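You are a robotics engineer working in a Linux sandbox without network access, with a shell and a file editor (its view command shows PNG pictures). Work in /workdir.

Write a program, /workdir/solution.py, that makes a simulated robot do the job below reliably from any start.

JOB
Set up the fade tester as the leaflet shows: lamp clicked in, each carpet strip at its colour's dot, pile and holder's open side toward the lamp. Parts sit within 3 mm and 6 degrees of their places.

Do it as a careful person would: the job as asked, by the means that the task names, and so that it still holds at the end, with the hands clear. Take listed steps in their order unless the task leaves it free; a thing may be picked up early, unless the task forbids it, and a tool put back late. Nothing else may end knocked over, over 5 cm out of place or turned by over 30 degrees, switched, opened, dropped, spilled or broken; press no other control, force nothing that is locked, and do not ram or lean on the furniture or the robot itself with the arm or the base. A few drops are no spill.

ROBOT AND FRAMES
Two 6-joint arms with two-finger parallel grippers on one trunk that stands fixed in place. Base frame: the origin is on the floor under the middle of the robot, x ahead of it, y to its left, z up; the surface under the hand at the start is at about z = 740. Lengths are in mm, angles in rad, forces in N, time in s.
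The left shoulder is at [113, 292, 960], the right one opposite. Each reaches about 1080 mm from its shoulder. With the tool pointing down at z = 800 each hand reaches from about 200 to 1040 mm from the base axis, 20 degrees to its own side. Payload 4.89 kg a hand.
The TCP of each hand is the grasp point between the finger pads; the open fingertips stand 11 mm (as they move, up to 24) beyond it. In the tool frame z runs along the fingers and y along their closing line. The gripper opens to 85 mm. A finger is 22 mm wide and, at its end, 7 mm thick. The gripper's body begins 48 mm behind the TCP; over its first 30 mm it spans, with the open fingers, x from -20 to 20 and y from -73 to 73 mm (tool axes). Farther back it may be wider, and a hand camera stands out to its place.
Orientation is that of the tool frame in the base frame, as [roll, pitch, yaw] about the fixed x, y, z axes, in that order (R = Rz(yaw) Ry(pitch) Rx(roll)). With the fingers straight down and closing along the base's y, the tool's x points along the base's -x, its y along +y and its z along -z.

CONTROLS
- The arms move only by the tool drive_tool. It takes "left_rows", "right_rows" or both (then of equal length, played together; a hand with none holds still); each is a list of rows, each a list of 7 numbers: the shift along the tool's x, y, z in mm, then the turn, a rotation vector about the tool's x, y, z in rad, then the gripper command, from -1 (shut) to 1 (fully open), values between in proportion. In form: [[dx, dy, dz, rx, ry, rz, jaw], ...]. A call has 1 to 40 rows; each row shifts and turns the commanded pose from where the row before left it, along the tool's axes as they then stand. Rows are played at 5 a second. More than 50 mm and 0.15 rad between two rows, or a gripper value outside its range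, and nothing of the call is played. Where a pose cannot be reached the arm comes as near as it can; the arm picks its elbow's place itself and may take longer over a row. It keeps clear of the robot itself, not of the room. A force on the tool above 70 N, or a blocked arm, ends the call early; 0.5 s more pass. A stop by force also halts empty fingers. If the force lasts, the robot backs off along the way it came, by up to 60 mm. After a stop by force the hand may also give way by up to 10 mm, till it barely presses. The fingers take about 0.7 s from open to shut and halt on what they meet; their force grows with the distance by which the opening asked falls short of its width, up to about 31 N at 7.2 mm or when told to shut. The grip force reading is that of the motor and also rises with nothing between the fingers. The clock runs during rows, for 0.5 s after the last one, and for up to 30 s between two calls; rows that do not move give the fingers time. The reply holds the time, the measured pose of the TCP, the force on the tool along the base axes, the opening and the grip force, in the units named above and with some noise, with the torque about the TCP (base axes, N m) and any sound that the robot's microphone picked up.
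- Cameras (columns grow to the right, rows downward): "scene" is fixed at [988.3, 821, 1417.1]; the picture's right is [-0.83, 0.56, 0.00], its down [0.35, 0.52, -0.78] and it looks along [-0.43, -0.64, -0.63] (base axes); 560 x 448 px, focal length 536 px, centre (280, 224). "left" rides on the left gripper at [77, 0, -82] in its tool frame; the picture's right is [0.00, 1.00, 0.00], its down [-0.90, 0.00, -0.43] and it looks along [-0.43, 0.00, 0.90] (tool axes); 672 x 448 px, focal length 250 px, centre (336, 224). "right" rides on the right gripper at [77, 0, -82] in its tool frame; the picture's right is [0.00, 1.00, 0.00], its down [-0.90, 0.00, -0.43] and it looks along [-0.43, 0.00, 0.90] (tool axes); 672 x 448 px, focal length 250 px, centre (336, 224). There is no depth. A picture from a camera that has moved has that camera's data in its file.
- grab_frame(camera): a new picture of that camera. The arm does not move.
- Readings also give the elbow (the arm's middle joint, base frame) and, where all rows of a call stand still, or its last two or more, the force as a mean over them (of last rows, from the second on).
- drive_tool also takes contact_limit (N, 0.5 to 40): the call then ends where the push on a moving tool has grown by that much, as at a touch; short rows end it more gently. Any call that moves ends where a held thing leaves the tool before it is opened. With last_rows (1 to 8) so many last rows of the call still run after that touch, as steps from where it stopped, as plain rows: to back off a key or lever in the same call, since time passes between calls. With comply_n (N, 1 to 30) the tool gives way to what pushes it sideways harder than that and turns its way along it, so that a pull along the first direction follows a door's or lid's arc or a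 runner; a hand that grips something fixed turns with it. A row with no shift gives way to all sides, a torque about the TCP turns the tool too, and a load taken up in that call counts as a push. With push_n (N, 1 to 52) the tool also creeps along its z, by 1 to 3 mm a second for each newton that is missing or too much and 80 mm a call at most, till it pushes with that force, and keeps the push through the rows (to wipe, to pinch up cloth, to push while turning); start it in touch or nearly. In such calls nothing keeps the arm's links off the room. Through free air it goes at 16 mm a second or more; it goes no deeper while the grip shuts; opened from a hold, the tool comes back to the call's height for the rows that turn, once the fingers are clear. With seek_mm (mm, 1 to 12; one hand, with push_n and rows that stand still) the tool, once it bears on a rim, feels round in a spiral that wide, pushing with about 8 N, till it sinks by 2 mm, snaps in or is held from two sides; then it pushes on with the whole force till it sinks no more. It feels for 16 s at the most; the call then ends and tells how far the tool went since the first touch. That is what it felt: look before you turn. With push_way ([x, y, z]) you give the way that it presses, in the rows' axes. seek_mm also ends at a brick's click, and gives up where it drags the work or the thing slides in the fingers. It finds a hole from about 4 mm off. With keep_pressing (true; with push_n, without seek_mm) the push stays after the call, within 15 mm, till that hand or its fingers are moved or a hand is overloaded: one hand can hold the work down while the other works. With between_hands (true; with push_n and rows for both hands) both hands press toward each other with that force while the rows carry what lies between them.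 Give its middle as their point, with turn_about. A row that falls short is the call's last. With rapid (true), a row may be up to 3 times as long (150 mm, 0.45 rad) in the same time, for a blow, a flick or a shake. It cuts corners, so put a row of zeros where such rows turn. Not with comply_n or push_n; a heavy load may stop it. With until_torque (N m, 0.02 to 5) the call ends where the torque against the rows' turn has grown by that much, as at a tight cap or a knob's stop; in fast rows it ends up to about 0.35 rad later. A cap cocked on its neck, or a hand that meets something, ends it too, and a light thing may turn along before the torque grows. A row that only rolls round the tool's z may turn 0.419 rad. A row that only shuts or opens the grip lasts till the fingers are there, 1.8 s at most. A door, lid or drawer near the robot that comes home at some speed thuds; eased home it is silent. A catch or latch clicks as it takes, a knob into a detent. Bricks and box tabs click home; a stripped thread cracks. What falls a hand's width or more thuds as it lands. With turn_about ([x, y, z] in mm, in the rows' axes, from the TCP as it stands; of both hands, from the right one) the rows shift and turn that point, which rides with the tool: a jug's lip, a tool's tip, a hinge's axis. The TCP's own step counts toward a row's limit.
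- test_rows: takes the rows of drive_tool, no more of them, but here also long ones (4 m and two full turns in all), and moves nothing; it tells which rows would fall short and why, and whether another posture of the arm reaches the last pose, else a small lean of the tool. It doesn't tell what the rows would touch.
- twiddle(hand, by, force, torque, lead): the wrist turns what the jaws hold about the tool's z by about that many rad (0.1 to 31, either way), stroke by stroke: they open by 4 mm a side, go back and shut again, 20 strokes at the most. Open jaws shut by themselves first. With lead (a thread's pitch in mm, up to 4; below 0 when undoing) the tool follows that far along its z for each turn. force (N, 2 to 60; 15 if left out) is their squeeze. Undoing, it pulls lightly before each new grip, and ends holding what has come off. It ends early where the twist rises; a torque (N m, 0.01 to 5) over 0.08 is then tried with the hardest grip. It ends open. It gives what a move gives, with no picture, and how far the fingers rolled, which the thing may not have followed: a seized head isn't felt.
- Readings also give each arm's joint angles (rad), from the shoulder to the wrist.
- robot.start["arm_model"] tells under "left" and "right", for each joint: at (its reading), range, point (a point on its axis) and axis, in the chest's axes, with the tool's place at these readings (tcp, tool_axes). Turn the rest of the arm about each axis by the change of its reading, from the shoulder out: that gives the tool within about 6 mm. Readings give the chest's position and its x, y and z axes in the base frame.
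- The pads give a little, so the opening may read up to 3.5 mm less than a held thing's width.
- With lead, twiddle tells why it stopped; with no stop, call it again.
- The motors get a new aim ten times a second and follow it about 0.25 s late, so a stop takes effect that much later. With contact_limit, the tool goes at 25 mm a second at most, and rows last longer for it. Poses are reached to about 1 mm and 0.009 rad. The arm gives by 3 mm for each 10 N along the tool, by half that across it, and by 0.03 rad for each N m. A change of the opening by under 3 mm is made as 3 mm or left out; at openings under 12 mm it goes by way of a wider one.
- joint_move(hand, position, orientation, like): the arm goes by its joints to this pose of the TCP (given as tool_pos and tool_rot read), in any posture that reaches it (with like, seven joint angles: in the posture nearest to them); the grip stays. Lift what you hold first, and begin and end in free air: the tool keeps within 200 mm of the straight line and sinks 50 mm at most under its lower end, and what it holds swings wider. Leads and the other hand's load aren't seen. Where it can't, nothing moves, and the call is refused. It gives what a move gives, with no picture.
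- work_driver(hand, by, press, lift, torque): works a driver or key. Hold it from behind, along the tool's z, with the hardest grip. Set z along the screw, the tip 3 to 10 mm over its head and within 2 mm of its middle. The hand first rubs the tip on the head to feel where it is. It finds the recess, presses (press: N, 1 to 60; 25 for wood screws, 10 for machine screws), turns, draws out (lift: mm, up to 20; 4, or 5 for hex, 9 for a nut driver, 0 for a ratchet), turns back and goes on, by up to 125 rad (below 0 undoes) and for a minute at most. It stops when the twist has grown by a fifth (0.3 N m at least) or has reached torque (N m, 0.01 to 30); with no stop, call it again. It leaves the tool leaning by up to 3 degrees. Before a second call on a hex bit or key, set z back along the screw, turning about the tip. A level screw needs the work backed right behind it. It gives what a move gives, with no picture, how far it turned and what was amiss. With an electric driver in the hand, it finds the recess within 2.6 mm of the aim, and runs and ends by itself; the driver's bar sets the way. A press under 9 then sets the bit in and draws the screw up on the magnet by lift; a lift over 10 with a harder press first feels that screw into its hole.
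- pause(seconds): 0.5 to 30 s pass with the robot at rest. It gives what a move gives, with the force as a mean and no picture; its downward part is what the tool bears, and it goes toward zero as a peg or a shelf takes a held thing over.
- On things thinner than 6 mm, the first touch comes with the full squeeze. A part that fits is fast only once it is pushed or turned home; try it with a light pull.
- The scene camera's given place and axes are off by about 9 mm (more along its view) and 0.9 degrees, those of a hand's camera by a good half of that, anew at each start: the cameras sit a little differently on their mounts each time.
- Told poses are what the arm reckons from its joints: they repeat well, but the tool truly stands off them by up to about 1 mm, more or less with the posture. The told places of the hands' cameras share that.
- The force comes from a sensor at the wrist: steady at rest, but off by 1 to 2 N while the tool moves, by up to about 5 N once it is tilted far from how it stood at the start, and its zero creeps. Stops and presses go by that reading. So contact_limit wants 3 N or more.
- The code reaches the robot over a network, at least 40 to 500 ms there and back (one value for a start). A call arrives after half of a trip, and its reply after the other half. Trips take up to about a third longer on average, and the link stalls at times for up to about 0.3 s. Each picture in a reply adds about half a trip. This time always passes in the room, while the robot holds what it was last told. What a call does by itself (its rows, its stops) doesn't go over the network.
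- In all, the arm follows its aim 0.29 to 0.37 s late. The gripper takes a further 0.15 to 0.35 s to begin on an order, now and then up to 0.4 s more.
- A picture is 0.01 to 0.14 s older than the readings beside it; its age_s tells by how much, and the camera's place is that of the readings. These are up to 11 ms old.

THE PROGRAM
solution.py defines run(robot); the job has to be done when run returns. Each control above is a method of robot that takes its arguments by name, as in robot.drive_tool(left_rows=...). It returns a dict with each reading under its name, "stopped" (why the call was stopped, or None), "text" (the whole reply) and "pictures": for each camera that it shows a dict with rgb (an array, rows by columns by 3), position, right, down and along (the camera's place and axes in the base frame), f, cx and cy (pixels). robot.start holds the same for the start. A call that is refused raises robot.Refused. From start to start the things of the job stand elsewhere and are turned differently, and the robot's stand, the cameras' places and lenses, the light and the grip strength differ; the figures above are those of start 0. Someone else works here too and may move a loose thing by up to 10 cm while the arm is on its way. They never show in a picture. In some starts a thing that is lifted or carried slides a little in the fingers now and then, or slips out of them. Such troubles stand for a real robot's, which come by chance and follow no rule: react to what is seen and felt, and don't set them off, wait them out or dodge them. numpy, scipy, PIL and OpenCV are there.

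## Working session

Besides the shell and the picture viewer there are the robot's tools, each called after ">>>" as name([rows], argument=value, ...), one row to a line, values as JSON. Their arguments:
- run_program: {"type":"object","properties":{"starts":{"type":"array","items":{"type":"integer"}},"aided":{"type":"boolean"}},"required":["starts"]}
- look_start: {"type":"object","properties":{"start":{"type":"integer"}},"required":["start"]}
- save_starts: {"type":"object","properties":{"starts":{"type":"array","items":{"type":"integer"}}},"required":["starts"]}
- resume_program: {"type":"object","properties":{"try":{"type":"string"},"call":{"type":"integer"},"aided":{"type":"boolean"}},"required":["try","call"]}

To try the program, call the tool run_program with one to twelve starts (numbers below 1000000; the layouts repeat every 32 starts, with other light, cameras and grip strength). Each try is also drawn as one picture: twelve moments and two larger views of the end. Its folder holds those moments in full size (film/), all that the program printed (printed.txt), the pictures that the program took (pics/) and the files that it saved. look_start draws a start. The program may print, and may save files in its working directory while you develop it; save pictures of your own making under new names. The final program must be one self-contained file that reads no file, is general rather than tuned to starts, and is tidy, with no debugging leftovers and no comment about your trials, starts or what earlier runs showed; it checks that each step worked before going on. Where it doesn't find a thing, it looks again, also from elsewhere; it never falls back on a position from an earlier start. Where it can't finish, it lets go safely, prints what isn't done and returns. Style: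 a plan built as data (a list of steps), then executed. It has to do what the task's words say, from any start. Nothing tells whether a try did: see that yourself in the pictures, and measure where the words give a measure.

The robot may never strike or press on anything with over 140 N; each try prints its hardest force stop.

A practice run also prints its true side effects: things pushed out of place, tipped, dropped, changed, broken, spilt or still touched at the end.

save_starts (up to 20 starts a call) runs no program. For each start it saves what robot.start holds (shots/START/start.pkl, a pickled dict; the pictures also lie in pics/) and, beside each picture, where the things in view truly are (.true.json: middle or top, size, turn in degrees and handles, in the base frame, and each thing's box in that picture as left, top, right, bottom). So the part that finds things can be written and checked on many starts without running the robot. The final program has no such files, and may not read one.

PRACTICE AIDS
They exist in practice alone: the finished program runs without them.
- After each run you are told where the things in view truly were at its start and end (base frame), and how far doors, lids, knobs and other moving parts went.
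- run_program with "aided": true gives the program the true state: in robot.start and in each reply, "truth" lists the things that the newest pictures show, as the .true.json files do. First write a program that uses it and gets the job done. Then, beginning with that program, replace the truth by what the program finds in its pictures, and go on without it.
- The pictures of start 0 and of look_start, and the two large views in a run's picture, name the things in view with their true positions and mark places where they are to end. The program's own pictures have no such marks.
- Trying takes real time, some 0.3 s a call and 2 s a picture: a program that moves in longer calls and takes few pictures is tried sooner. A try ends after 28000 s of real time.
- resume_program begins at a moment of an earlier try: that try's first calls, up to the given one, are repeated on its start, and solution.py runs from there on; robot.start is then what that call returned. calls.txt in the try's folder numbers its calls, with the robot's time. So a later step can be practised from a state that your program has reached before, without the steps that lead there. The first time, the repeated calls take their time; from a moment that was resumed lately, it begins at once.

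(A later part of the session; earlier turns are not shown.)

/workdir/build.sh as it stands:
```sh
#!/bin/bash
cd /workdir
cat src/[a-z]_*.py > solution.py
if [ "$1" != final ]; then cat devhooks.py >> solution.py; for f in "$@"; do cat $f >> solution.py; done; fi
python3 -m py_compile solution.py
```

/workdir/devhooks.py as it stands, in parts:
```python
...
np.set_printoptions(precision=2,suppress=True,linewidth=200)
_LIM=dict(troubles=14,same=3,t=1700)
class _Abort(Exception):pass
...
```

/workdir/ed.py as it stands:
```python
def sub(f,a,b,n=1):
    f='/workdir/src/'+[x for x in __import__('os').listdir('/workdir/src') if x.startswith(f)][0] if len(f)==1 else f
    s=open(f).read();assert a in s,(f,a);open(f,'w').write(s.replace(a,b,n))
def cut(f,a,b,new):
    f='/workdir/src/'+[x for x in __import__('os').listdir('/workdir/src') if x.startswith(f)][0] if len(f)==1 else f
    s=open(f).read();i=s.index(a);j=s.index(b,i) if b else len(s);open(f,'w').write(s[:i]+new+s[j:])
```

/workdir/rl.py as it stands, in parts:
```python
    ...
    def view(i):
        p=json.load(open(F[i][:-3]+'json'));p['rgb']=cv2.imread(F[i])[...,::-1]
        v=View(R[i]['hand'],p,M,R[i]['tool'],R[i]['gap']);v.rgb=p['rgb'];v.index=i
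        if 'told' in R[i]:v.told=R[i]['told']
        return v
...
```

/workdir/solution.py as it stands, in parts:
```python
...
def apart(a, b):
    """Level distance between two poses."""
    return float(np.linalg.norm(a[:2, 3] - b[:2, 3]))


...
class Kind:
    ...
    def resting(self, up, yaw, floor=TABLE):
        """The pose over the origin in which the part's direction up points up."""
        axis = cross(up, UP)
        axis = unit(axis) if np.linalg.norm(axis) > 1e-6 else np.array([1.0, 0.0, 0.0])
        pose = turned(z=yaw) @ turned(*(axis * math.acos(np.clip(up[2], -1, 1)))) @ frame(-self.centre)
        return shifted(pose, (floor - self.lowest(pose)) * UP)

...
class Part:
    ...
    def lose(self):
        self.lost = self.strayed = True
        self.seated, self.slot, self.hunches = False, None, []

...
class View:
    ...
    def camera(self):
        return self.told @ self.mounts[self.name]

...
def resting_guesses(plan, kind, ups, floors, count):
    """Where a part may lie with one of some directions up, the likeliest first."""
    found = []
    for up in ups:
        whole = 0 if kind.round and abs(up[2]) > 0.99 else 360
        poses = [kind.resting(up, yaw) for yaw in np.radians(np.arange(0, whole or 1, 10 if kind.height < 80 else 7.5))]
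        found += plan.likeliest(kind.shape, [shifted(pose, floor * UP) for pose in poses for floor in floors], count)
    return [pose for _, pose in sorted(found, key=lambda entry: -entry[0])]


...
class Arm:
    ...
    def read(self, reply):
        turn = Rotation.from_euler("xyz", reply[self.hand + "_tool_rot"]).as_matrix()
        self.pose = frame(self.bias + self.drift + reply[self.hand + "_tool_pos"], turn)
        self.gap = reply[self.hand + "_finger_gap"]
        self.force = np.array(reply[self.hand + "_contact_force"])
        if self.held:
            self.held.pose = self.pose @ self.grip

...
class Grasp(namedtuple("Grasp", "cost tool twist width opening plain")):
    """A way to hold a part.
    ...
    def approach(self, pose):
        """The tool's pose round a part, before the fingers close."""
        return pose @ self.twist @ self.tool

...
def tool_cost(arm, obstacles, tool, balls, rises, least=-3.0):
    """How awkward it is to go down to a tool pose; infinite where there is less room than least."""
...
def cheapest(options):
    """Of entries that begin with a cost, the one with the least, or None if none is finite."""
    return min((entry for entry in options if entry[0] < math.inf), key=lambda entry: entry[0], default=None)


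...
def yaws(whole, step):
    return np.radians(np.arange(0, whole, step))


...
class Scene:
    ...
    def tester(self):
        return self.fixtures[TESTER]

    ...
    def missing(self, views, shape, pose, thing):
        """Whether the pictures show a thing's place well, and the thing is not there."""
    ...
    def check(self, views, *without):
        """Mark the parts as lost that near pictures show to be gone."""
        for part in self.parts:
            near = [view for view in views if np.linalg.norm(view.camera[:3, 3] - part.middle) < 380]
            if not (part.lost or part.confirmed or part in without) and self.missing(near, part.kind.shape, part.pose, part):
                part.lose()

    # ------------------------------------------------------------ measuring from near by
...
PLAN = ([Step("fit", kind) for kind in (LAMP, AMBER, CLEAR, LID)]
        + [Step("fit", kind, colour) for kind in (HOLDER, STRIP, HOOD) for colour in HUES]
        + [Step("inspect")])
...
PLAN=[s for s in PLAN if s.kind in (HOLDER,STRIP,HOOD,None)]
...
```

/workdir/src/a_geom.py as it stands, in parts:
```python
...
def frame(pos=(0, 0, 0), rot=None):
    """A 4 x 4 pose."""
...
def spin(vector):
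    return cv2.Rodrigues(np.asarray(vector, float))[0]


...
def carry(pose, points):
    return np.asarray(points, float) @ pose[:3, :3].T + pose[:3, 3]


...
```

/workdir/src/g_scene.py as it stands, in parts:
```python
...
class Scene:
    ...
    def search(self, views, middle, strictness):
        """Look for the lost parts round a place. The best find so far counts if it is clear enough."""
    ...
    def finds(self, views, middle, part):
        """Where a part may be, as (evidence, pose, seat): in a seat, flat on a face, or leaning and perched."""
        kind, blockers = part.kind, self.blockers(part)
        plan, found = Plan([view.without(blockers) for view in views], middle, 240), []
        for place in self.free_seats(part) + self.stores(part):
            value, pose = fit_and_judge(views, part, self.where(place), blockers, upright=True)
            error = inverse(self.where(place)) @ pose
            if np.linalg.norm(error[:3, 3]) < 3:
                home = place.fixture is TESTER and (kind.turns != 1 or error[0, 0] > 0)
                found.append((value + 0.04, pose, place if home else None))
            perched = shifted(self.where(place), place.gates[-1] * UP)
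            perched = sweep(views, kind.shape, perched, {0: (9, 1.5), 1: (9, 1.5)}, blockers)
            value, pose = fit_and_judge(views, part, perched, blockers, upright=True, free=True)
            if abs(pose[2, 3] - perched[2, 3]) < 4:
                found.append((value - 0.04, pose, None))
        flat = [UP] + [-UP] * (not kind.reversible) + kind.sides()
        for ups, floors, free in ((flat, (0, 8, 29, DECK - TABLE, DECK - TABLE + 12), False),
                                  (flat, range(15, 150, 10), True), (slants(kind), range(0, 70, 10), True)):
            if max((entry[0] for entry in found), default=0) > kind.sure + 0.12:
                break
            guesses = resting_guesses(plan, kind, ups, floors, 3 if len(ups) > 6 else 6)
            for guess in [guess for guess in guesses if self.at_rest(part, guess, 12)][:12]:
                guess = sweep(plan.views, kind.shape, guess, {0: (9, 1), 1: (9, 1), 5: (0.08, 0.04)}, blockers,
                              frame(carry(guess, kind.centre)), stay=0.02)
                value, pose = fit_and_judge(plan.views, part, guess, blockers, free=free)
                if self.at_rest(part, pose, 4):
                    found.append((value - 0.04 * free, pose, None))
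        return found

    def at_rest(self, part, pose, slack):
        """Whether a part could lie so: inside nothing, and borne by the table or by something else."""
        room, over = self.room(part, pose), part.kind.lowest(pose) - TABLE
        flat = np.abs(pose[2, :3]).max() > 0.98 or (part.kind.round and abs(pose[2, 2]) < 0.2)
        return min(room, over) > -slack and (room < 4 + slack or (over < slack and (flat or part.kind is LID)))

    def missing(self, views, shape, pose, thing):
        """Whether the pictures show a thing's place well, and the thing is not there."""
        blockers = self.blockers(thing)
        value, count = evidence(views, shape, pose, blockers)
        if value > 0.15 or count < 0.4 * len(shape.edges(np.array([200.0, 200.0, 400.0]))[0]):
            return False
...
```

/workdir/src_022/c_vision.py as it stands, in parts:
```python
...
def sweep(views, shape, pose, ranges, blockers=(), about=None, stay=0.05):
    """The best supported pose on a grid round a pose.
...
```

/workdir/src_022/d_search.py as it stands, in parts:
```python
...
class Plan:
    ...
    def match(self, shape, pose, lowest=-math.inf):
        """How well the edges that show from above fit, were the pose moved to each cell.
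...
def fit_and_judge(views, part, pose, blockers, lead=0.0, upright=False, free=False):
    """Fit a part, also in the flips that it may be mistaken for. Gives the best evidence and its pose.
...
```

```bash
cd /workdir; (python3 t32.py 22/22 22/7 > o32_old.txt 2>&1; ) ; python3 - <<'E'
from ed import *
sub('g','''                if self.at_rest(part, pose, 4):
                    found.append((value - 0.04 * free, pose, None))
        return found
''','''                if self.at_rest(part, pose, 4):
                    found.append((value - 0.04 * free, pose, None))
        for _, guess, _ in sorted(found, key=lambda entry: -entry[0])[:3]:
            value, pose = self.tipped(plan.views, part, guess)
            if self.at_rest(part, pose, 4):
                found.append((value - 0.04, pose, None))
        return found

    def tipped(self, views, part, pose):
        """The evidence and the pose for a part that is near a pose, but may rest on something with one edge."""
        blockers, level = self.blockers(part), frame(carry(pose, part.kind.centre), pose[:3, :3])
        ranges = {0: (8, 2), 1: (8, 2), 2: (6, 3), 5: (0.3, 0.075)}
        pose = sweep(views, part.kind.shape, pose, ranges, blockers, level, stay=0.02)
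        return fit_and_judge(views, part, pose, blockers, free=True)
''')
E
python3 t32.py 22/22 22/7 > o32_new.txt 2>&1; paste -d'\n' o32_old.txt o32_new.txt
```

```text
Still running in the background as job /tmp/bash_jobs.1000/eb863e335066 (pid 7102).
```

```bash
cd /workdir; paste -d'\n' o32_old.txt o32_new.txt
```

```text
22/22 20 holder  [873.1  285.81 772.81] up [0. 0. 1.] ev 0.37 1057 masked 0.37 err 0.8 cpu 7
22/22 20 holder  [873.1  285.81 772.81] up [0. 0. 1.] ev 0.37 1057 masked 0.37 err 0.8 cpu 10
22/22 28 holder  [818.75 232.82 748.23] up [-1.  0.  0.] ev 0.34 956 masked 0.34 err 5.2 cpu 8
22/22 28 holder  [818.26 231.27 752.5 ] up [-0.99  0.16 -0.01] ev 0.42 911 masked 0.41 err 0.6 cpu 10
22/22 33 holder  [834.4  373.97 772.4 ] up [ 0. -0.  1.] ev 0.40 1072 masked 0.40 err 1.3 cpu 7
22/22 33 holder  [834.4  373.97 772.4 ] up [ 0. -0.  1.] ev 0.40 1072 masked 0.40 err 1.3 cpu 9
22/22 41 holder  [823.89 238.44 749.44] up [-1.  0. -0.] ev 0.34 1075 masked 0.34 err 10.1 cpu 8
22/22 41 holder  [823.89 238.44 749.44] up [-1.  0. -0.] ev 0.34 1075 masked 0.34 err 10.1 cpu 10
22/22 46 holder  [823.61 237.77 750.39] up [-1.  0.  0.] ev 0.34 1075 masked 0.34 err 9.2 cpu 7
22/22 46 holder  [823.18 237.24 751.82] up [-0.99  0.15 -0.02] ev 0.39 1031 masked 0.38 err 8.2 cpu 10
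22/22 51 holder  [825.15 238.34 749.48] up [-1.  0. -0.] ev 0.33 1076 masked 0.33 err 10.2 cpu 7
22/22 51 holder  [825.15 238.34 749.48] up [-1.  0. -0.] ev 0.33 1076 masked 0.33 err 10.2 cpu 10
22/22 66 red strip LOST [743.09  47.05 922.82] up [0. 0. 1.] ev -0.04 707 masked -0.02 err 192.1 cpu 35
22/22 66 red strip LOST [743.09  47.05 922.82] up [0. 0. 1.] ev -0.04 707 masked -0.02 err 192.1 cpu 39
22/22 74 red strip  [807.73 137.49 771.94] up [-0.99 -0.08  0.07] ev 0.25 832 masked 0.24 err 6.0 cpu 34
22/22 74 red strip  [807.73 137.49 771.94] up [-0.99 -0.08  0.07] ev 0.25 832 masked 0.24 err 6.0 cpu 39
22/22 83 red strip  [807.65 138.57 772.2 ] up [-0.99  0.06  0.11] ev 0.27 738 masked 0.24 err 6.4 cpu 36
22/22 83 red strip  [807.33 138.36 771.99] up [-0.98  0.18  0.08] ev 0.31 733 masked 0.27 err 6.2 cpu 39
22/22 92 red strip  [801.69 140.04 764.66] up [-0.86 -0.52  0.01] ev 0.40 858 masked 0.34 err 1.4 cpu 36
22/22 92 red strip  [801.69 140.04 764.66] up [-0.86 -0.52  0.01] ev 0.40 858 masked 0.34 err 1.4 cpu 41
22/22 97 blue strip  [771.37 164.97 817.42] up [-0.  0.  1.] ev 0.45 1068 masked 0.36 err 1.1 cpu 2
22/22 97 blue strip  [771.37 164.97 817.42] up [-0.  0.  1.] ev 0.45 1068 masked 0.36 err 1.1 cpu 4
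22/22 106 green strip  [925.04 118.86 795.03] up [0. 0. 1.] ev 0.43 989 masked 0.36 err 0.9 cpu 8
22/22 106 green strip  [925.04 118.86 795.03] up [0. 0. 1.] ev 0.43 989 masked 0.36 err 0.9 cpu 11
22/22 118 red strip  [804.34 139.59 759.3 ] up [-0.96 -0.29  0.01] ev 0.39 824 masked 0.35 err 4.9 cpu 16
22/22 118 red strip  [804.33 139.64 759.16] up [-0.96  0.29 -0.01] ev 0.39 825 masked 0.35 err 5.1 cpu 19
22/22 124 red strip  [ 522.59 -185.23  759.58] up [ 0.  1. -0.] ev 0.52 1091 masked 0.52 err 1.0 cpu 6
22/22 124 red strip  [ 522.59 -185.23  759.58] up [ 0.  1. -0.] ev 0.52 1091 masked 0.52 err 1.0 cpu 8
22/22 135 hood  [351.15 -66.2  754.4 ] up [0. 0. 1.] ev 0.57 626 masked 0.57 err 0.9 cpu 4
22/22 135 hood  [351.15 -66.2  754.4 ] up [0. 0. 1.] ev 0.57 626 masked 0.57 err 0.9 cpu 6
22/22 146 hood  [478.19  48.91 754.5 ] up [-0.  0.  1.] ev 0.54 680 masked 0.54 err 0.5 cpu 5
22/22 146 hood  [478.19  48.91 754.5 ] up [-0.  0.  1.] ev 0.54 680 masked 0.54 err 0.5 cpu 7
22/22 154 hood  [604.88 -71.75 754.96] up [-0. -0.  1.] ev 0.51 471 masked 0.51 err 1.0 cpu 4
22/22 154 hood  [604.88 -71.75 754.96] up [-0. -0.  1.] ev 0.51 471 masked 0.51 err 1.0 cpu 6
22/7 23 holder  [ 937.76 -111.34  772.95] up [ 0. -0.  1.] ev 0.36 1099 masked 0.36 err 1.4 cpu 7
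22/7 23 holder  [ 937.76 -111.34  772.95] up [ 0. -0.  1.] ev 0.36 1099 masked 0.36 err 1.4 cpu 9
22/7 34 red strip  [ 745.78 -254.    760.89] up [-0.93 -0.34  0.15] ev 0.43 884 masked 0.37 err 2.1 cpu 14
22/7 34 red strip  [ 746.51 -254.83  758.62] up [-0.97 -0.17  0.15] ev 0.43 786 masked 0.38 err 4.5 cpu 16
22/7 40 blue strip  [ 745.76 -255.33  745.32] up [-1. -0.  0.] ev 0.36 634 masked 0.35 err 120.0 cpu 41
22/7 40 blue strip  [ 746.77 -256.23  761.9 ] up [0.84 0.5  0.2 ] ev 0.48 755 masked 0.41 err 113.1 cpu 41
22/7 49 blue strip  [ 746.55 -256.59  761.14] up [ 0.86 -0.46 -0.2 ] ev 0.48 757 masked 0.41 err 113.7 cpu 39
22/7 49 blue strip  [ 746.56 -256.62  761.03] up [0.86 0.46 0.2 ] ev 0.48 755 masked 0.41 err 113.8 cpu 38
22/7 62 blue strip  [ 635.67 -169.67  830.84] up [ 0. -0.  1.] ev 0.45 952 masked 0.32 err 1.6 cpu 8
22/7 62 blue strip  [ 635.67 -169.67  830.84] up [ 0. -0.  1.] ev 0.45 952 masked 0.32 err 1.6 cpu 9
22/7 67 green strip  [ 783.84 -336.73  795.59] up [ 0. -0.  1.] ev 0.42 843 masked 0.36 err 1.8 cpu 3
22/7 67 green strip  [ 783.84 -336.73  795.59] up [ 0. -0.  1.] ev 0.42 843 masked 0.36 err 1.8 cpu 4
22/7 83 hood  [ 402.98 -154.78  754.63] up [0. 0. 1.] ev 0.57 602 masked 0.57 err 1.2 cpu 6
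22/7 83 hood  [ 402.98 -154.78  754.63] up [0. 0. 1.] ev 0.57 602 masked 0.57 err 1.2 cpu 6
22/7 91 hood  [603.79   0.39 748.81] up [1. 0. 0.] ev 0.51 806 masked 0.51 err 1.3 cpu 5
22/7 91 hood  [603.79   0.39 748.81] up [1. 0. 0.] ev 0.51 806 masked 0.51 err 1.3 cpu 6
22/7 96 hood  [ 387.65 -224.95  754.32] up [ 0. -0.  1.] ev 0.57 622 masked 0.57 err 1.7 cpu 5
22/7 96 hood  [ 387.65 -224.95  754.32] up [ 0. -0.  1.] ev 0.57 622 masked 0.57 err 1.7 cpu 5
22/7 104 hood  [419.74  -1.   754.58] up [0. 0. 1.] ev 0.61 620 masked 0.61 err 1.7 cpu 5
22/7 104 hood  [419.74  -1.   754.58] up [0. 0. 1.] ev 0.61 620 masked 0.61 err 1.7 cpu 6
```

```bash
cd /workdir; python3 - <<'E'
from ed import *
cut('g','    def tipped(self','    def at_rest(','''    def tipped(self, views, part, pose):
        """The evidence and the pose for a part that is near a pose, but may rest on something with one edge."""
        blockers = self.blockers(part)
        level = frame(carry(pose, part.kind.centre), spin((0, 0, math.atan2(pose[1, 2], pose[0, 2]))))
        for ranges in ({1: (12, 1), 2: (8, 1.6), 3: (0.45, 0.075)}, {0: (6, 1), 2: (8, 1.6), 4: (0.24, 0.03)}):
            pose = sweep(views, part.kind.shape, pose, ranges, blockers, level, stay=0.02)
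        return fit_and_judge(views, part, pose, blockers, free=True)

''')
E
python3 t32.py 22/22:28:41:46:51 > o1.txt & python3 t32.py 22/22:74:83:118 22/7:34 >o2.txt; wait; cat o1.txt o2.txt; grep -n "def judge" -A22 src/d_search.py
```

```text
22/22 28 holder  [818.26 231.27 752.49] up [-0.99  0.16 -0.01] ev 0.42 911 masked 0.41 err 0.6 cpu 10
22/22 41 holder  [818.39 231.01 753.16] up [-0.99  0.17 -0.01] ev 0.44 1021 masked 0.42 err 0.4 cpu 10
22/22 46 holder  [823.61 237.77 750.39] up [-1.  0.  0.] ev 0.34 1075 masked 0.34 err 9.2 cpu 10
22/22 51 holder  [819.48 231.24 753.29] up [-0.99  0.16 -0.02] ev 0.42 1020 masked 0.40 err 0.6 cpu 10
22/22 74 red strip  [807.73 137.49 771.94] up [-0.99 -0.08  0.07] ev 0.25 832 masked 0.24 err 6.0 cpu 37
22/22 83 red strip  [807.37 138.35 772.08] up [-0.98  0.18  0.07] ev 0.30 761 masked 0.27 err 6.3 cpu 39
22/22 118 red strip  [803.82 139.35 761.29] up [-0.91 -0.42  0.02] ev 0.40 882 masked 0.37 err 2.9 cpu 19
22/7 34 red strip  [ 746.62 -254.17  760.41] up [-0.92 -0.35  0.17] ev 0.44 888 masked 0.38 err 2.7 cpu 17
192:def judge(views, part, pose, blockers):
193-    """The evidence for a part in a pose, and the count of edge points that it rests on."""
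194-    value, count = evidence(views, part.kind.shape, pose, blockers)
195-    if part.kind is STRIP:
196-        value += 0.06 * (strip_cue(views, pose, part.colour, blockers) - 0.5)
197-    return value, count
198-
199-
200-def fit_part(views, kind, pose, blockers, free=False):
201-    """A part's pose refined: shifted and turned on what it rests on, or, if free, in every way."""
202-    spread = (4, 4, 4, 0.1, 0.1, 0.1) if free else (3, 3, 0.5, 0, 0, 0.1)
203-    reaches = (5, 3, 2, 1.5, 1.5) if free else (3, 2, 1.5, 1.5)
204-    return refine(views, kind.shape, pose, spread, blockers, frame(carry(pose, kind.centre)), reaches)
205-
206-
207-def fit_and_judge(views, part, pose, blockers, lead=0.0, upright=False, free=False):
208-    """Fit a part, also in the flips that it may be mistaken for. Gives the best evidence and its pose.
209-
210-    lead is the evidence by which a flip has to be better.
211-    """
212-    poses = [fit_part(views, part.kind, pose, blockers, free)]
213-    poses += [fit_part(views, part.kind, poses[0] @ flip, blockers, free) for flip in part.kind.mistakes(upright)]
214-    marks = [judge(views, part, each, blockers) for each in poses]
```

```bash
cd /workdir; sed -n 1,191p src/d_search.py; ./build.sh final; awk 'length>120{print FILENAME": "FNR": "$0}' src/*.py; python3 -m pyflakes solution.py 2>&1 | head; head -5 solution.py
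```

```text
# ---------------------------------------------------------------- finding things

class Plan:
    """A square map of the table, onto which pictures are laid at a chosen height."""

    def __init__(self, views, middle, reach, cell=2.0):
        self.views, self.cell = views, cell
        steps = np.arange(-reach, reach, cell)
        self.xy = np.stack(np.meshgrid(middle[0] + steps, middle[1] + steps), -1)
        self.layers = {}

    def lay(self, view, z):
        """The picture as if all in it lay at the height z, and how far each cell of it counts."""
        points = np.dstack([self.xy, np.full(self.xy.shape[:2], z)])
        coarse, pixels = points[2::5, 2::5], view.project(points)
        shown = view.shows(coarse.reshape(-1, 3)).reshape(coarse.shape[:2]).astype(np.uint8)
        shown = cv2.resize(cv2.erode(shown, np.ones((3, 3), np.uint8)), points.shape[:2])
        return sample(view.image, pixels), shown * sample(view.mask, pixels)

    def layer(self, level):
        """For twelve directions, how well the pictures agree on an edge at a height in cells."""
        if level not in self.layers:
            total, count = 0.0, 0.7
            for view in self.views:
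                image, shown = self.lay(view, level * self.cell)
                total = total + edge_field(image, view.floor) * shown[..., None]
                count = count + shown
            field = (total / count[..., None]).astype(np.float32)
            angles = np.arange(12) * math.pi / 6
            self.layers[level] = [
                (100 * cv2.blur(cv2.dilate(-field[..., 0] * math.cos(angle) - field[..., 1] * math.sin(angle),
                                           np.ones((2, 2), np.uint8)), (2, 2), anchor=(0, 0))).astype(np.int8)
                for angle in angles]
        return self.layers[level]

    def match(self, shape, pose, lowest=-math.inf):
        """How well the edges that show from above fit, were the pose moved to each cell.

        Only edges that run about level, and higher than lowest, take part.
        """
        points, tangents = shape.edges(carry(inverse(pose), pose[:3, 3] + 600 * UP))
        points, tangents = carry(pose, points), tangents @ pose[:3, :3].T
        keep = np.flatnonzero((np.abs(tangents[:, 2]) < 0.75) & (points[:, 2] > lowest))
        keep = keep[np.linspace(0, len(keep) - 1, min(len(keep), 70)).astype(int)]
        cells = np.rint(points[keep] / self.cell).astype(int)
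        ways = np.rint(np.arctan2(tangents[keep, 1], tangents[keep, 0]) * 12 / math.pi).astype(int) % 12
        size = len(self.xy)
        total = np.zeros((size, size), np.int16)
        for (x, y, level), way in zip(cells.tolist(), ways):
            total[max(0, -y):size - max(0, y), max(0, -x):size - max(0, x)] += \
                self.layer(level)[way][max(0, y):size - max(0, -y), max(0, x):size - max(0, -x)]
        return total / np.float32(100 * (len(keep) + 8))

    def likeliest(self, shape, poses, count, spacing=14, lowest=-math.inf):
        """The best few places for a shape in any of the poses, which lie over the origin."""
        best = np.full(self.xy.shape[:2], -1, np.float32)
        which = np.zeros(best.shape, int)
        for index, pose in enumerate(poses):
            score = self.match(shape, pose, lowest)
            which[score > best] = index
            best = np.maximum(best, score)
        found = []
        for _ in range(count):
            cell = np.unravel_index(best.argmax(), best.shape)
            found.append((float(best[cell]), shifted(poses[which[cell]], (*self.xy[cell], 0))))
            best[np.linalg.norm(self.xy - self.xy[cell], axis=2) < spacing] = -1
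        return found


def chroma(colours):
    return np.ptp(colours, axis=-1) / (colours.max(-1) + 25)


def hue(colours):
    """The hue of the mean of some colours, in degrees."""
    red, green, blue = np.reshape(colours, (-1, 3)).mean(0)
    return math.degrees(math.atan2(math.sqrt(3) * (green - blue), 2 * red - green - blue))


def name_hues(hues):
    """Different colour names for up to four hues."""
    misses = [[abs(wrap(math.radians(value - known))) for known in HUES.values()] for value in hues]
    return [list(HUES)[k] for k in linear_sum_assignment(np.square(misses))[1]]


def spot_tester(view, middle, reach):
    """The likeliest dark disc with a pale hub and four coloured dots: its score and pose."""
    plan = Plan([view], middle, reach + 120, 2.5)
    image, shown = plan.lay(view, DECK)
    light = np.where(shown, np.log(image.mean(2) + 10), 4.0).astype(np.float32)
    tint = (chroma(image) * shown).astype(np.float32)
    x, y = np.meshgrid(*[np.arange(-46, 47) * plan.cell] * 2)

    def mean(values, inner, outer, centres=((0, 0),)):
        spans = [np.hypot(x - centre[0], y - centre[1]) for centre in centres]
        mask = sum((span >= inner) & (span < outer) for span in spans)
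        return cv2.filter2D(values, -1, (mask / mask.sum()).astype(np.float32))

    disc = mean(light, 0, 13) - mean(light, 30, 50) + 0.7 * (mean(light, 104, 114) - mean(light, 80, 97))
    disc = 0.3 * np.minimum(disc, 1.2) - mean(tint, 30, 97)
    disc[np.abs(plan.xy - middle[:2]).max(2) > reach] = -9
    found = []
    for yaw in np.radians(np.arange(0, 90, 5)):
        score = disc + mean(tint, 0, 8, [DOT_RADIUS * heading(yaw + k * math.pi / 2) for k in range(4)])
        found.append((float(score.max()), standing(*plan.xy.reshape(-1, 2)[score.argmax()], yaw, DECK)))
    return max(found, key=lambda entry: entry[0])


def calibrate(views, tester, reaches):
    """Fit one camera's seat on its hand, and the tester's pose, to several pictures of it."""
    mounts, name = views[0].mounts, views[0].name
    mount = mounts[name]

    def moved(x):
        return tester @ standing(x[6], x[7], x[8], 0)

    def place(x, view):
        return moved(x), view.told @ mount @ nudge(x[:6])
    x = adjust(views, TESTER, place, (5, 5, 10, 0.01, 0.01, 0.01, 10, 10, 0.05), reaches)
    mounts[name] = mount @ nudge(x[:6])
    return moved(x)


def first_calibration(views, middle):
    """Calibrate from nothing but a rough place of the tester. Gives its pose, or None."""
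    mounts, name = views[0].mounts, views[0].name
    mounts[name] = np.eye(4)
    seen = []
    for view in views:
        pose = spot_tester(view, middle, 45)[1]
        pose = sweep([view], TESTER, pose, {0: (14, 2), 1: (14, 2), 2: (21, 3), 5: (0.04, 0.04)}, stay=0)
        pose = refine([view], TESTER, pose, (5, 5, 5, 0.02, 0.02, 0.05), reaches=(5, 4, 3, 2))
        if evidence([view], TESTER, pose)[0] > 0.3:
            seen.append((view, pose))
    if len(seen) < 2:
        return None
    rows = np.vstack([np.hstack([view.told[:3, :3], -np.eye(3)[:, :2]]) for view, _ in seen])
    wanted = np.concatenate([DECK * UP - pose[:3, 3] for _, pose in seen])
    *shift, x, y = np.linalg.lstsq(rows, wanted, rcond=None)[0]
    mounts[name] = frame(shift)
    return calibrate(views, standing(x, y, yaw_of(seen[0][1]), DECK), (5, 4, 3, 2, 1.5))


def dot_colours(views, tester):
    """The colour name of the dot at each of the four slots."""
    hues = []
    for slot in range(4):
        dot = Shape(3).circle(4, 0, (DOT_RADIUS + 3) * heading(slot * math.pi / 2)[:2]).points
        hues.append(hue(np.vstack([view.colours(carry(tester, dot), [(TESTER, tester)]) for view in views])))
    return name_hues(hues)


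def find_fixture(plan, shape, poses, spread, ranges):
    """The pose of something large that stays where it is, or None."""
    fits = [refine(plan.views, shape, sweep(plan.views, shape, pose, ranges, stay=0), spread, reaches=(5, 3, 2, 1.5))
            for _, pose in plan.likeliest(shape, poses, 3, spacing=30)]
    value, pose = max(((evidence(plan.views, shape, pose)[0], pose) for pose in fits), key=lambda entry: entry[0])
    return pose if value > 0.27 else None


def find_rack(plan):
    poses = [standing(0, 0, yaw) for yaw in np.radians(np.arange(0, 180, 3))]
    return find_fixture(plan, RACK, poses, (3, 3, 0.5, 0, 0, 0.03), {0: (60, 2)})


def strip_colours(views, pose, blockers):
    """The colours that show where a strip's pile should be, and those where its backing should be."""
    y, z = (values.ravel() for values in np.meshgrid(np.linspace(-14, 14, 6), np.linspace(8, 87, 12)))
    faces = [((-1, 0, 0), (-6, y, z)), ((0, 1, 0), (-2, 19.6, z[::6])), ((0, -1, 0), (-2, -19.6, z[::6])),
             ((0, 0, 1), (-2, y[:12], 95.5)), ((1, 0, 0), (6.5, y, z))]
    seen = []
    for normal, places in faces:
        points = carry(pose, np.column_stack(np.broadcast_arrays(*places)))
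        facing = [view for view in views if unit(view.camera[:3, 3] - points.mean(0)) @ pose[:3, :3] @ normal > 0.25]
        seen.append(np.vstack([np.zeros((0, 3))] + [view.colours(points, blockers) for view in facing]))
    return np.vstack(seen[:-1]), seen[-1]


def strip_cue(views, pose, colour, blockers):
    """From -1 to 1: how well the colours suit a strip of a colour in a pose."""
    def off_backing(colours):
        tint = np.median(chroma(colours)) * heading(math.radians(hue(colours)))
        return np.clip(np.linalg.norm(tint - 0.28 * heading(math.radians(33))) / 0.12 - 1, -1, 1)

    pile, backing = strip_colours(views, pose, blockers)
    votes = [(len(backing), -off_backing(backing))] if len(backing) else []
    if len(pile):
        votes.append((len(pile), off_backing(pile) if colour in (None, name_hues([hue(pile)])[0]) else -1))
    return sum(count * vote for count, vote in votes) / (sum(count for count, _ in votes) + 10)


src/f_room.py: 250:         grasp = Grasp(cost, tool, frame(pinch, spin(askew)) @ frame(-pinch), width, round(width + 20 + 12 * margin), False)
src/g_scene.py: 227:             if not (part.lost or part.confirmed or part in without) and self.missing(near, part.kind.shape, part.pose, part):
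src/h_job.py: 180:         arm = min(self.arms.values(), key=lambda arm: apart(frame(middle), frame(arm.base)) - 120 * (arm is self.working))
src/h_job.py: 232:                 options = [(tool_cost(arm, obstacles, fitted.approach(source), fitted.balls, (0, 20, 45)), source, fitted)
python3.13: No module named pyflakes
import contextlib
import copy
import functools
import itertools
import math
```

```bash
cd /workdir; python3 - <<'E'
from ed import *
sub('a','import contextlib','''"""Set up the fade tester.

The hand cameras are calibrated on the tester, and all things are found by fitting their edges to
pictures. PLAN lists the steps in the leaflet's order. Each takes a part, measures how it sits in
the fingers, feels it into its seat and checks it there; a part that has strayed is searched for.
"""

import contextlib''')
sub('f','''        grasp = Grasp(cost, tool, frame(pinch, spin(askew)) @ frame(-pinch), width, round(width + 20 + 12 * margin), False)
''','''        twist = frame(pinch, spin(askew)) @ frame(-pinch)
        grasp = Grasp(cost, tool, twist, width, round(width + 20 + 12 * margin), plain=False)
''')
sub('g','''            near = [view for view in views if np.linalg.norm(view.camera[:3, 3] - part.middle) < 380]
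            if not (part.lost or part.confirmed or part in without) and self.missing(near, part.kind.shape, part.pose, part):
                part.lose()
''','''            if part.lost or part.confirmed or part in without:
                continue
            near = [view for view in views if np.linalg.norm(view.camera[:3, 3] - part.middle) < 380]
            if self.missing(near, part.kind.shape, part.pose, part):
                part.lose()
''')
sub('h','''        arm = min(self.arms.values(), key=lambda arm: apart(frame(middle), frame(arm.base)) - 120 * (arm is self.working))
''','''        arm = min(self.arms.values(),
                  key=lambda each: apart(frame(middle), frame(each.base)) - 120 * (each is self.working))
''')
sub('h','''                options = [(tool_cost(arm, obstacles, fitted.approach(source), fitted.balls, (0, 20, 45)), source, fitted)
                           for source in sources for fitted in [grasp.fitted(kind, source)] if fitted]
                if cheapest(options):
                    cost, source, fitted = cheapest(options)
''','''                options = [(source, grasp.fitted(kind, source)) for source in sources]
                best = cheapest((tool_cost(arm, obstacles, fitted.approach(source), fitted.balls, (0, 20, 45)),
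                                 source, fitted) for source, fitted in options if fitted)
                if best:
                    cost, source, fitted = best
''')
sub('d','for yaw in np.radians(np.arange(0, 90, 5)):','for yaw in yaws(90, 5):')
sub('d','for yaw in np.radians(np.arange(0, 180, 3))]','for yaw in yaws(180, 3)]')
sub('d','''        whole = 0 if kind.round and abs(up[2]) > 0.99 else 360
        poses = [kind.resting(up, yaw) for yaw in np.radians(np.arange(0, whole or 1, 10 if kind.height < 80 else 7.5))]
''','''        turns = [0.0] if kind.round and abs(up[2]) > 0.99 else yaws(360, 10 if kind.height < 80 else 7.5)
        poses = [kind.resting(up, yaw) for yaw in turns]
''')
E
./build.sh final; awk 'length>120{print FILENAME": "FNR": "$0}' src/*.py; python3 - <<'E'
import ast,re
s=open('/workdir/solution.py').read();t=ast.parse(s)
names=[n.name for n in ast.walk(t) if isinstance(n,(ast.FunctionDef,ast.ClassDef))]+[a.asname or a.name for n in ast.walk(t) if isinstance(n,(ast.Import,ast.ImportFrom)) for a in n.names]
for n in t.body:
    if isinstance(n,ast.Assign):names+=[x.id for x in ast.walk(n.targets[0]) if isinstance(x,ast.Name)]
for n in set(names):
    if len(re.findall(r'\b'+n+r'\b',s))<2:print('unused',n)
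print(re.findall(r'\n{4,}',s), s[-200:])
E
./build.sh
```

```text
[] f"Stopped: {trouble}.")
    job.withdraw()
    left = [describe(step) for step in PLAN if not job.done(step)]
    print("Not done: " + "; ".join(left) + "." if left else "The fade tester is set up.")
```

```bash
cd /workdir; sed -i 's/_LIM=dict(troubles=14,same=3,t=1700)/_LIM=dict(troubles=20,same=5,t=2600)/' devhooks.py; ./build.sh; tail -3 solution.py | cut -c1-100
```

```text
        if v:r['told']=v.told
    j=_JOB[0];_log('END cpu',_tm.process_time()-t0,'pics',len(_REC),'calls',_CUR.get('n'))
    _pk.dump(dict(rec=_REC,end=_state(j),start={k:v for k,v in robot.start.items() if k!='pictures'}
```

>>> run_program(starts=[6,8,9,10])

```text
start 6: the program ran to its end; ended at 820 s after 363 calls; force stops 0; side effects: none; picture: runs/023_start6/film.png
truly, at the start (base frame, mm): strip holder middle [854.0, 416.0, 773.0], turned -141.0 degrees; red fade strip middle [811.0, 209.0, 795.0], turned -133.0 degrees; black hood middle [663.0, 243.0, 754.0], turned 164.0 degrees; strip holder middle [892.0, 240.0, 773.0], turned -52.0 degrees; blue fade strip middle [727.0, 289.0, 795.0], turned -133.0 degrees; black hood middle [579.0, -227.0, 754.0], turned 110.0 degrees; strip holder middle [979.0, 351.0, 773.0], turned -30.0 degrees; green fade strip middle [853.0, 169.0, 795.0], turned -133.0 degrees; black hood middle [540.0, -50.0, 754.0], turned -108.0 degrees; strip holder middle [863.0, 314.0, 773.0], turned 174.0 degrees; yellow fade strip middle [769.0, 249.0, 795.0], turned -133.0 degrees; black hood middle [624.0, -65.0, 754.0], turned 169.0 degrees; amber filter sleeve middle [683.0, -127.0, 795.0], turned -106.0 degrees; clear filter sleeve middle [629.0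, -183.0, 802.0], turned 124.0 degrees; lamp lid middle [466.0, 50.0, 756.0], turned -41.0 degrees; lamp tube middle [534.0, 129.0, 800.0], turned -148.0 degrees
truly, at the end (base frame, mm): strip holder middle [768.0, 74.0, 816.0], turned -90.0 degrees; red fade strip middle [768.0, 74.0, 846.0], turned -90.0 degrees; black hood middle [703.0, 11.0, 882.0], turned 1.0 degrees; strip holder middle [640.0, 75.0, 816.0], turned 90.0 degrees; blue fade strip middle [704.0, 138.0, 846.0], turned 0.0 degrees; black hood middle [704.0, 138.0, 882.0], turned 0.0 degrees; strip holder middle [703.0, 11.0, 816.0], turned -180.0 degrees; green fade strip middle [640.0, 75.0, 846.0], turned 90.0 degrees; black hood middle [768.0, 74.0, 882.0], turned -89.0 degrees; strip holder middle [704.0, 138.0, 816.0], turned 0.0 degrees; yellow fade strip middle [704.0, 10.0, 846.0], turned -179.0 degrees; black hood middle [640.0, 74.0, 882.0], turned 90.0 degrees; amber filter sleeve middle [704.0, 75.0, 848.0], turned -129.0 degrees; clear filter sleeve middle [703.0, 75.0, 845.0], turned 146.0 degrees; lamp lid middle [704.0, 75.0, 914.0], turned -64.0 degrees; lamp tube middle [704.0, 74.0, 846.0], turned -171.0 degrees
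At the hood at the green dot: the hood is not as it was.
The fade tester is set up.

start 8: the program ran to its end; ended at 849 s after 370 calls; force stops 0; side effects: none; picture: runs/023_start8/film.png
truly, at the start (base frame, mm): strip holder middle [734.0, 331.0, 773.0], turned -59.0 degrees; red fade strip middle [875.0, 218.0, 795.0], turned -138.0 degrees; black hood middle [478.0, 94.0, 754.0], turned 25.0 degrees; strip holder middle [904.0, 402.0, 773.0], turned 154.0 degrees; blue fade strip middle [797.0, 303.0, 795.0], turned -138.0 degrees; black hood middle [546.0, -171.0, 754.0], turned -158.0 degrees; strip holder middle [936.0, 321.0, 773.0], turned -72.0 degrees; green fade strip middle [914.0, 175.0, 795.0], turned -138.0 degrees; black hood middle [352.0, -21.0, 754.0], turned 83.0 degrees; strip holder middle [1077.0, 190.0, 773.0], turned -132.0 degrees; yellow fade strip middle [836.0, 261.0, 795.0], turned -138.0 degrees; black hood middle [428.0, 0.0, 754.0], turned 50.0 degrees; amber filter sleeve middle [621.0, -85.0, 795.0], turned -154.0 degrees; clear filter sleeve middle [606.0, -206.0, 802.0], turned -77.0 degrees; lamp lid middle [566.0, 167.0, 756.0], turned -99.0 degrees; lamp tube middle [508.0, -45.0, 800.0], turned -144.0 degrees
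truly, at the end (base frame, mm): strip holder middle [640.0, 74.0, 816.0], turned 90.0 degrees; red fade strip middle [768.0, 74.0, 846.0], turned -90.0 degrees; black hood middle [703.0, 10.0, 882.0], turned 0.0 degrees; strip holder middle [767.0, 75.0, 816.0], turned -90.0 degrees; blue fade strip middle [704.0, 139.0, 846.0], turned 0.0 degrees; black hood middle [703.0, 139.0, 882.0], turned 180.0 degrees; strip holder middle [703.0, 139.0, 816.0], turned 0.0 degrees; green fade strip middle [640.0, 73.0, 846.0], turned 89.0 degrees; black hood middle [641.0, 73.0, 882.0], turned 89.0 degrees; strip holder middle [704.0, 10.0, 816.0], turned 180.0 degrees; yellow fade strip middle [704.0, 10.0, 846.0], turned 180.0 degrees; black hood middle [767.0, 74.0, 882.0], turned 90.0 degrees; amber filter sleeve middle [704.0, 75.0, 848.0], turned -154.0 degrees; clear filter sleeve middle [703.0, 74.0, 845.0], turned -55.0 degrees; lamp lid middle [703.0, 74.0, 914.0], turned -121.0 degrees; lamp tube middle [704.0, 74.0, 846.0], turned -144.0 degrees
The fade tester is set up.

start 9: the program ran to its end; ended at 848 s after 376 calls; force stops 0; side effects: none; picture: runs/023_start9/film.png
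truly, at the start (base frame, mm): strip holder middle [908.0, 291.0, 773.0], turned -37.0 degrees; red fade strip middle [828.0, 108.0, 795.0], turned -136.0 degrees; black hood middle [439.0, 20.0, 754.0], turned 113.0 degrees; strip holder middle [848.0, 230.0, 773.0], turned -118.0 degrees; blue fade strip middle [748.0, 192.0, 795.0], turned -136.0 degrees; black hood middle [743.0, -171.0, 754.0], turned 103.0 degrees; strip holder middle [956.0, 242.0, 773.0], turned -88.0 degrees; green fade strip middle [868.0, 67.0, 795.0], turned -136.0 degrees; black hood middle [479.0, -105.0, 754.0], turned 28.0 degrees; strip holder middle [930.0, 114.0, 773.0], turned -68.0 degrees; yellow fade strip middle [788.0, 150.0, 795.0], turned -136.0 degrees; black hood middle [593.0, -207.0, 754.0], turned -29.0 degrees; amber filter sleeve middle [666.0, -182.0, 795.0], turned -120.0 degrees; clear filter sleeve middle [558.0, 87.0, 802.0], turned 118.0 degrees; lamp lid middle [421.0, -73.0, 756.0], turned -137.0 degrees; lamp tube middle [547.0, -69.0, 800.0], turned -140.0 degrees
truly, at the end (base frame, mm): strip holder middle [704.0, 68.0, 816.0], turned 0.0 degrees; red fade strip middle [768.0, 3.0, 846.0], turned -90.0 degrees; black hood middle [769.0, 3.0, 882.0], turned 90.0 degrees; strip holder middle [768.0, 3.0, 816.0], turned -90.0 degrees; blue fade strip middle [704.0, 68.0, 846.0], turned 0.0 degrees; black hood middle [704.0, -61.0, 882.0], turned -179.0 degrees; strip holder middle [640.0, 4.0, 816.0], turned 91.0 degrees; green fade strip middle [640.0, 4.0, 846.0], turned 91.0 degrees; black hood middle [640.0, 3.0, 882.0], turned 91.0 degrees; strip holder middle [704.0, -61.0, 816.0], turned -180.0 degrees; yellow fade strip middle [704.0, -61.0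, 846.0], turned -179.0 degrees; black hood middle [705.0, 68.0, 882.0], turned 0.0 degrees; amber filter sleeve middle [704.0, 4.0, 848.0], turned -97.0 degrees; clear filter sleeve middle [704.0, 3.0, 845.0], turned 95.0 degrees; lamp lid middle [704.0, 4.0, 914.0], turned -114.0 degrees; lamp tube middle [704.0, 4.0, 846.0], turned -141.0 degrees
The fade tester is set up.

start 10: the program ran to its end; ended at 726 s after 338 calls; force stops 0; side effects: none; picture: runs/023_start10/film.png
truly, at the start (base frame, mm): strip holder middle [737.0, 381.0, 773.0], turned -110.0 degrees; red fade strip middle [759.0, 204.0, 795.0], turned -134.0 degrees; black hood middle [333.0, -21.0, 754.0], turned -31.0 degrees; strip holder middle [833.0, 276.0, 773.0], turned -145.0 degrees; blue fade strip middle [676.0, 285.0, 795.0], turned -134.0 degrees; black hood middle [466.0, -159.0, 754.0], turned 141.0 degrees; strip holder middle [971.0, 254.0, 773.0], turned 84.0 degrees; green fade strip middle [801.0, 164.0, 795.0], turned -134.0 degrees; black hood middle [643.0, -168.0, 754.0], turned -73.0 degrees; strip holder middle [879.0, 199.0, 773.0], turned -126.0 degrees; yellow fade strip middle [717.0, 245.0, 795.0], turned -134.0 degrees; black hood middle [350.0, -97.0, 754.0], turned 136.0 degrees; amber filter sleeve middle [550.0, -134.0, 795.0], turned -156.0 degrees; clear filter sleeve middle [546.0, -236.0, 802.0], turned -154.0 degrees; lamp lid middle [463.0, 101.0, 756.0], turned 95.0 degrees; lamp tube middle [458.0, -44.0, 800.0], turned -166.0 degrees
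truly, at the end (base frame, mm): strip holder middle [669.0, 103.0, 816.0], turned 0.0 degrees; red fade strip middle [733.0, 38.0, 846.0], turned -90.0 degrees; black hood middle [669.0, 102.0, 882.0], turned 1.0 degrees; strip holder middle [604.0, 39.0, 816.0], turned 90.0 degrees; blue fade strip middle [668.0, 103.0, 846.0], turned 1.0 degrees; black hood middle [670.0, -25.0, 882.0], turned -180.0 degrees; strip holder middle [733.0, 38.0, 816.0], turned -90.0 degrees; green fade strip middle [605.0, 38.0, 846.0], turned 90.0 degrees; black hood middle [733.0, 38.0, 882.0], turned -90.0 degrees; strip holder middle [668.0, -25.0, 816.0], turned -180.0 degrees; yellow fade strip middle [669.0, -25.0, 846.0], turned -180.0 degrees; black hood middle [605.0, 39.0, 882.0], turned -89.0 degrees; amber filter sleeve middle [668.0, 38.0, 848.0], turned -178.0 degrees; clear filter sleeve middle [668.0, 39.0, 845.0], turned -132.0 degrees; lamp lid middle [668.0, 39.0, 914.0], turned 73.0 degrees; lamp tube middle [668.0, 39.0, 846.0], turned -167.0 degrees
The fade tester is set up.
```

View /workdir/runs/023_start8/film.png

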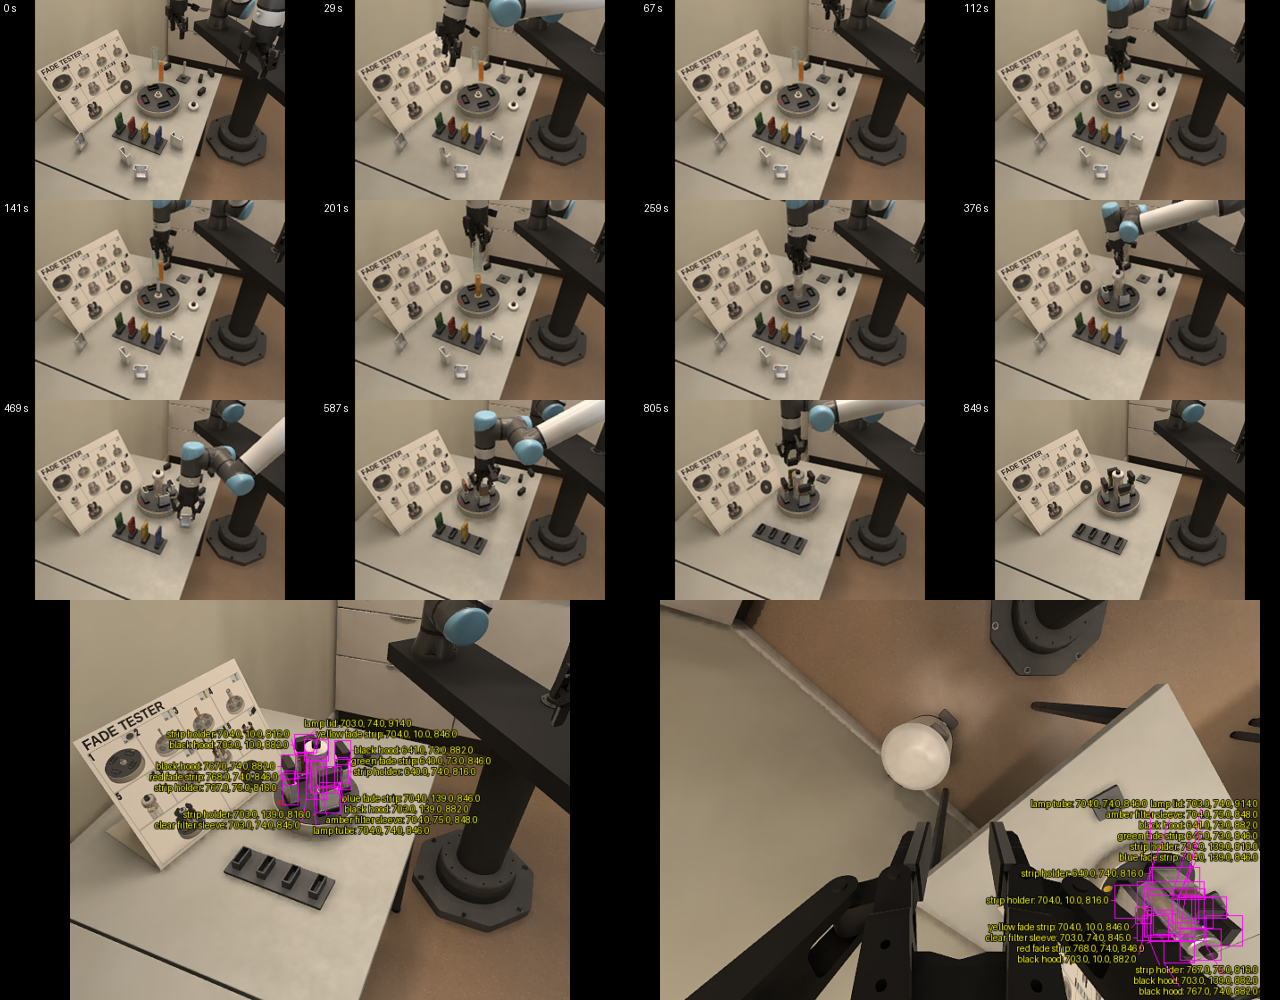

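```bash
cd /workdir; for s in 6 8 9 10; do f=runs/023_start$s/log.txt; echo "== $s"; grep -c "touch" $f; grep "TROUBLE in fit\|LOST\|STOPPED\|END\|TEXT" $f | cut -c1-140; done; cat > chk.py <<'E'
import sys,re,glob
# margins in a log: chk.py RUN
for f in sorted(glob.glob('/workdir/runs/%03d_*/log.txt'%int(sys.argv[1]))):
    cur='';ev={};probes={};held={}
    for l in open(f):
        m=re.match(r'\s*[\d.]+ take \w+ (.*?) grasp',l)
        if m:cur=m.group(1).split()[-1] if 'strip' in l else m.group(1);best=0;first=True
        m=re.search(r'fit sight_loose .* ev ([-\d.]+)',l)
        if m:
            if first:ev.setdefault('loose '+cur,[]).append(float(m.group(1)));first=False
        m=re.search(r'fit sight_put .* ev ([-\d.]+)',l)
        if m:ev.setdefault('put '+cur,[]).append(float(m.group(1)))
        m=re.search(r'held d .* ev ([-\d.]+)',l)
        if m:ev.setdefault('held '+cur,[]).append(float(m.group(1)))
        m=re.search(r'fit sight_fixture .* ev ([-\d.]+)',l)
        if m:ev.setdefault('fix',[]).append(float(m.group(1)))
        if re.search(r'\] 4 touch',l):probes[cur]=probes.get(cur,0)+1
    print(f.split('/')[-2],'gate touches',probes)
    print('   ',' '.join('%s %.2f'%(k.replace(' sleeve','').replace('lamp ',''),min(v)) for k,v in sorted(ev.items())))
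E
python3 chk.py 23
```

```text
== 6
17
 120.8    TEXT heard: snap
 699.1    LOST hood [663.02 240.8  754.7 ] by sight_loose
 699.1 TROUBLE in fit the hood is not as it was
 820.4 END cpu 61.606457436 pics 78 calls 363
== 8
18
 127.3    TEXT heard: snap
 848.4 END cpu 54.744164487 pics 76 calls 370
== 9
18
 123.3    TEXT heard: snap
 847.9 END cpu 55.405687070999996 pics 76 calls 376
== 10
17
 113.0    TEXT heard: snap
 725.6 END cpu 53.160112833999996 pics 70 calls 338
023_start10 gate touches {'hood': 1}
    fix 0.46 held amber 0.40 held clear 0.39 held holder 0.48 held hood 0.31 held lid 0.47 held tube 0.42 held strip 0.28 loose amber 0.46 loose clear 0.46 loose holder 0.39 loose hood 0.49 loose lid 0.48 loose tube 0.42 loose strip 0.30 put amber 0.49 put clear 0.45 put holder 0.45 put hood 0.40 put lid 0.50 put tube 0.45 put strip 0.33
023_start6 gate touches {'holder': 1}
    fix 0.49 held amber 0.33 held clear 0.31 held holder 0.47 held hood 0.39 held lid 0.41 held tube 0.39 held strip 0.38 loose amber 0.39 loose clear 0.41 loose holder 0.40 loose hood -0.00 loose lid 0.42 loose tube 0.46 loose strip 0.37 put amber 0.42 put clear 0.43 put holder 0.40 put hood 0.47 put lid 0.44 put tube 0.37 put strip 0.38
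023_start8 gate touches {'holder': 2}
    fix 0.48 held amber 0.34 held clear 0.31 held holder 0.46 held hood 0.36 held lid 0.41 held tube 0.40 held strip 0.37 loose amber 0.45 loose clear 0.45 loose holder 0.41 loose hood 0.52 loose lid 0.46 loose tube 0.46 loose strip 0.35 put amber 0.45 put clear 0.45 put holder 0.41 put hood 0.44 put lid 0.47 put tube 0.38 put strip 0.34
023_start9 gate touches {'holder': 2}
    fix 0.49 held amber 0.37 held clear 0.35 held holder 0.46 held hood 0.38 held lid 0.42 held tube 0.38 held strip 0.38 loose amber 0.44 loose clear 0.41 loose holder 0.40 loose hood 0.51 loose lid 0.48 loose tube 0.44 loose strip 0.34 put amber 0.45 put clear 0.46 put holder 0.38 put hood 0.44 put lid 0.50 put tube 0.41 put strip 0.32
```

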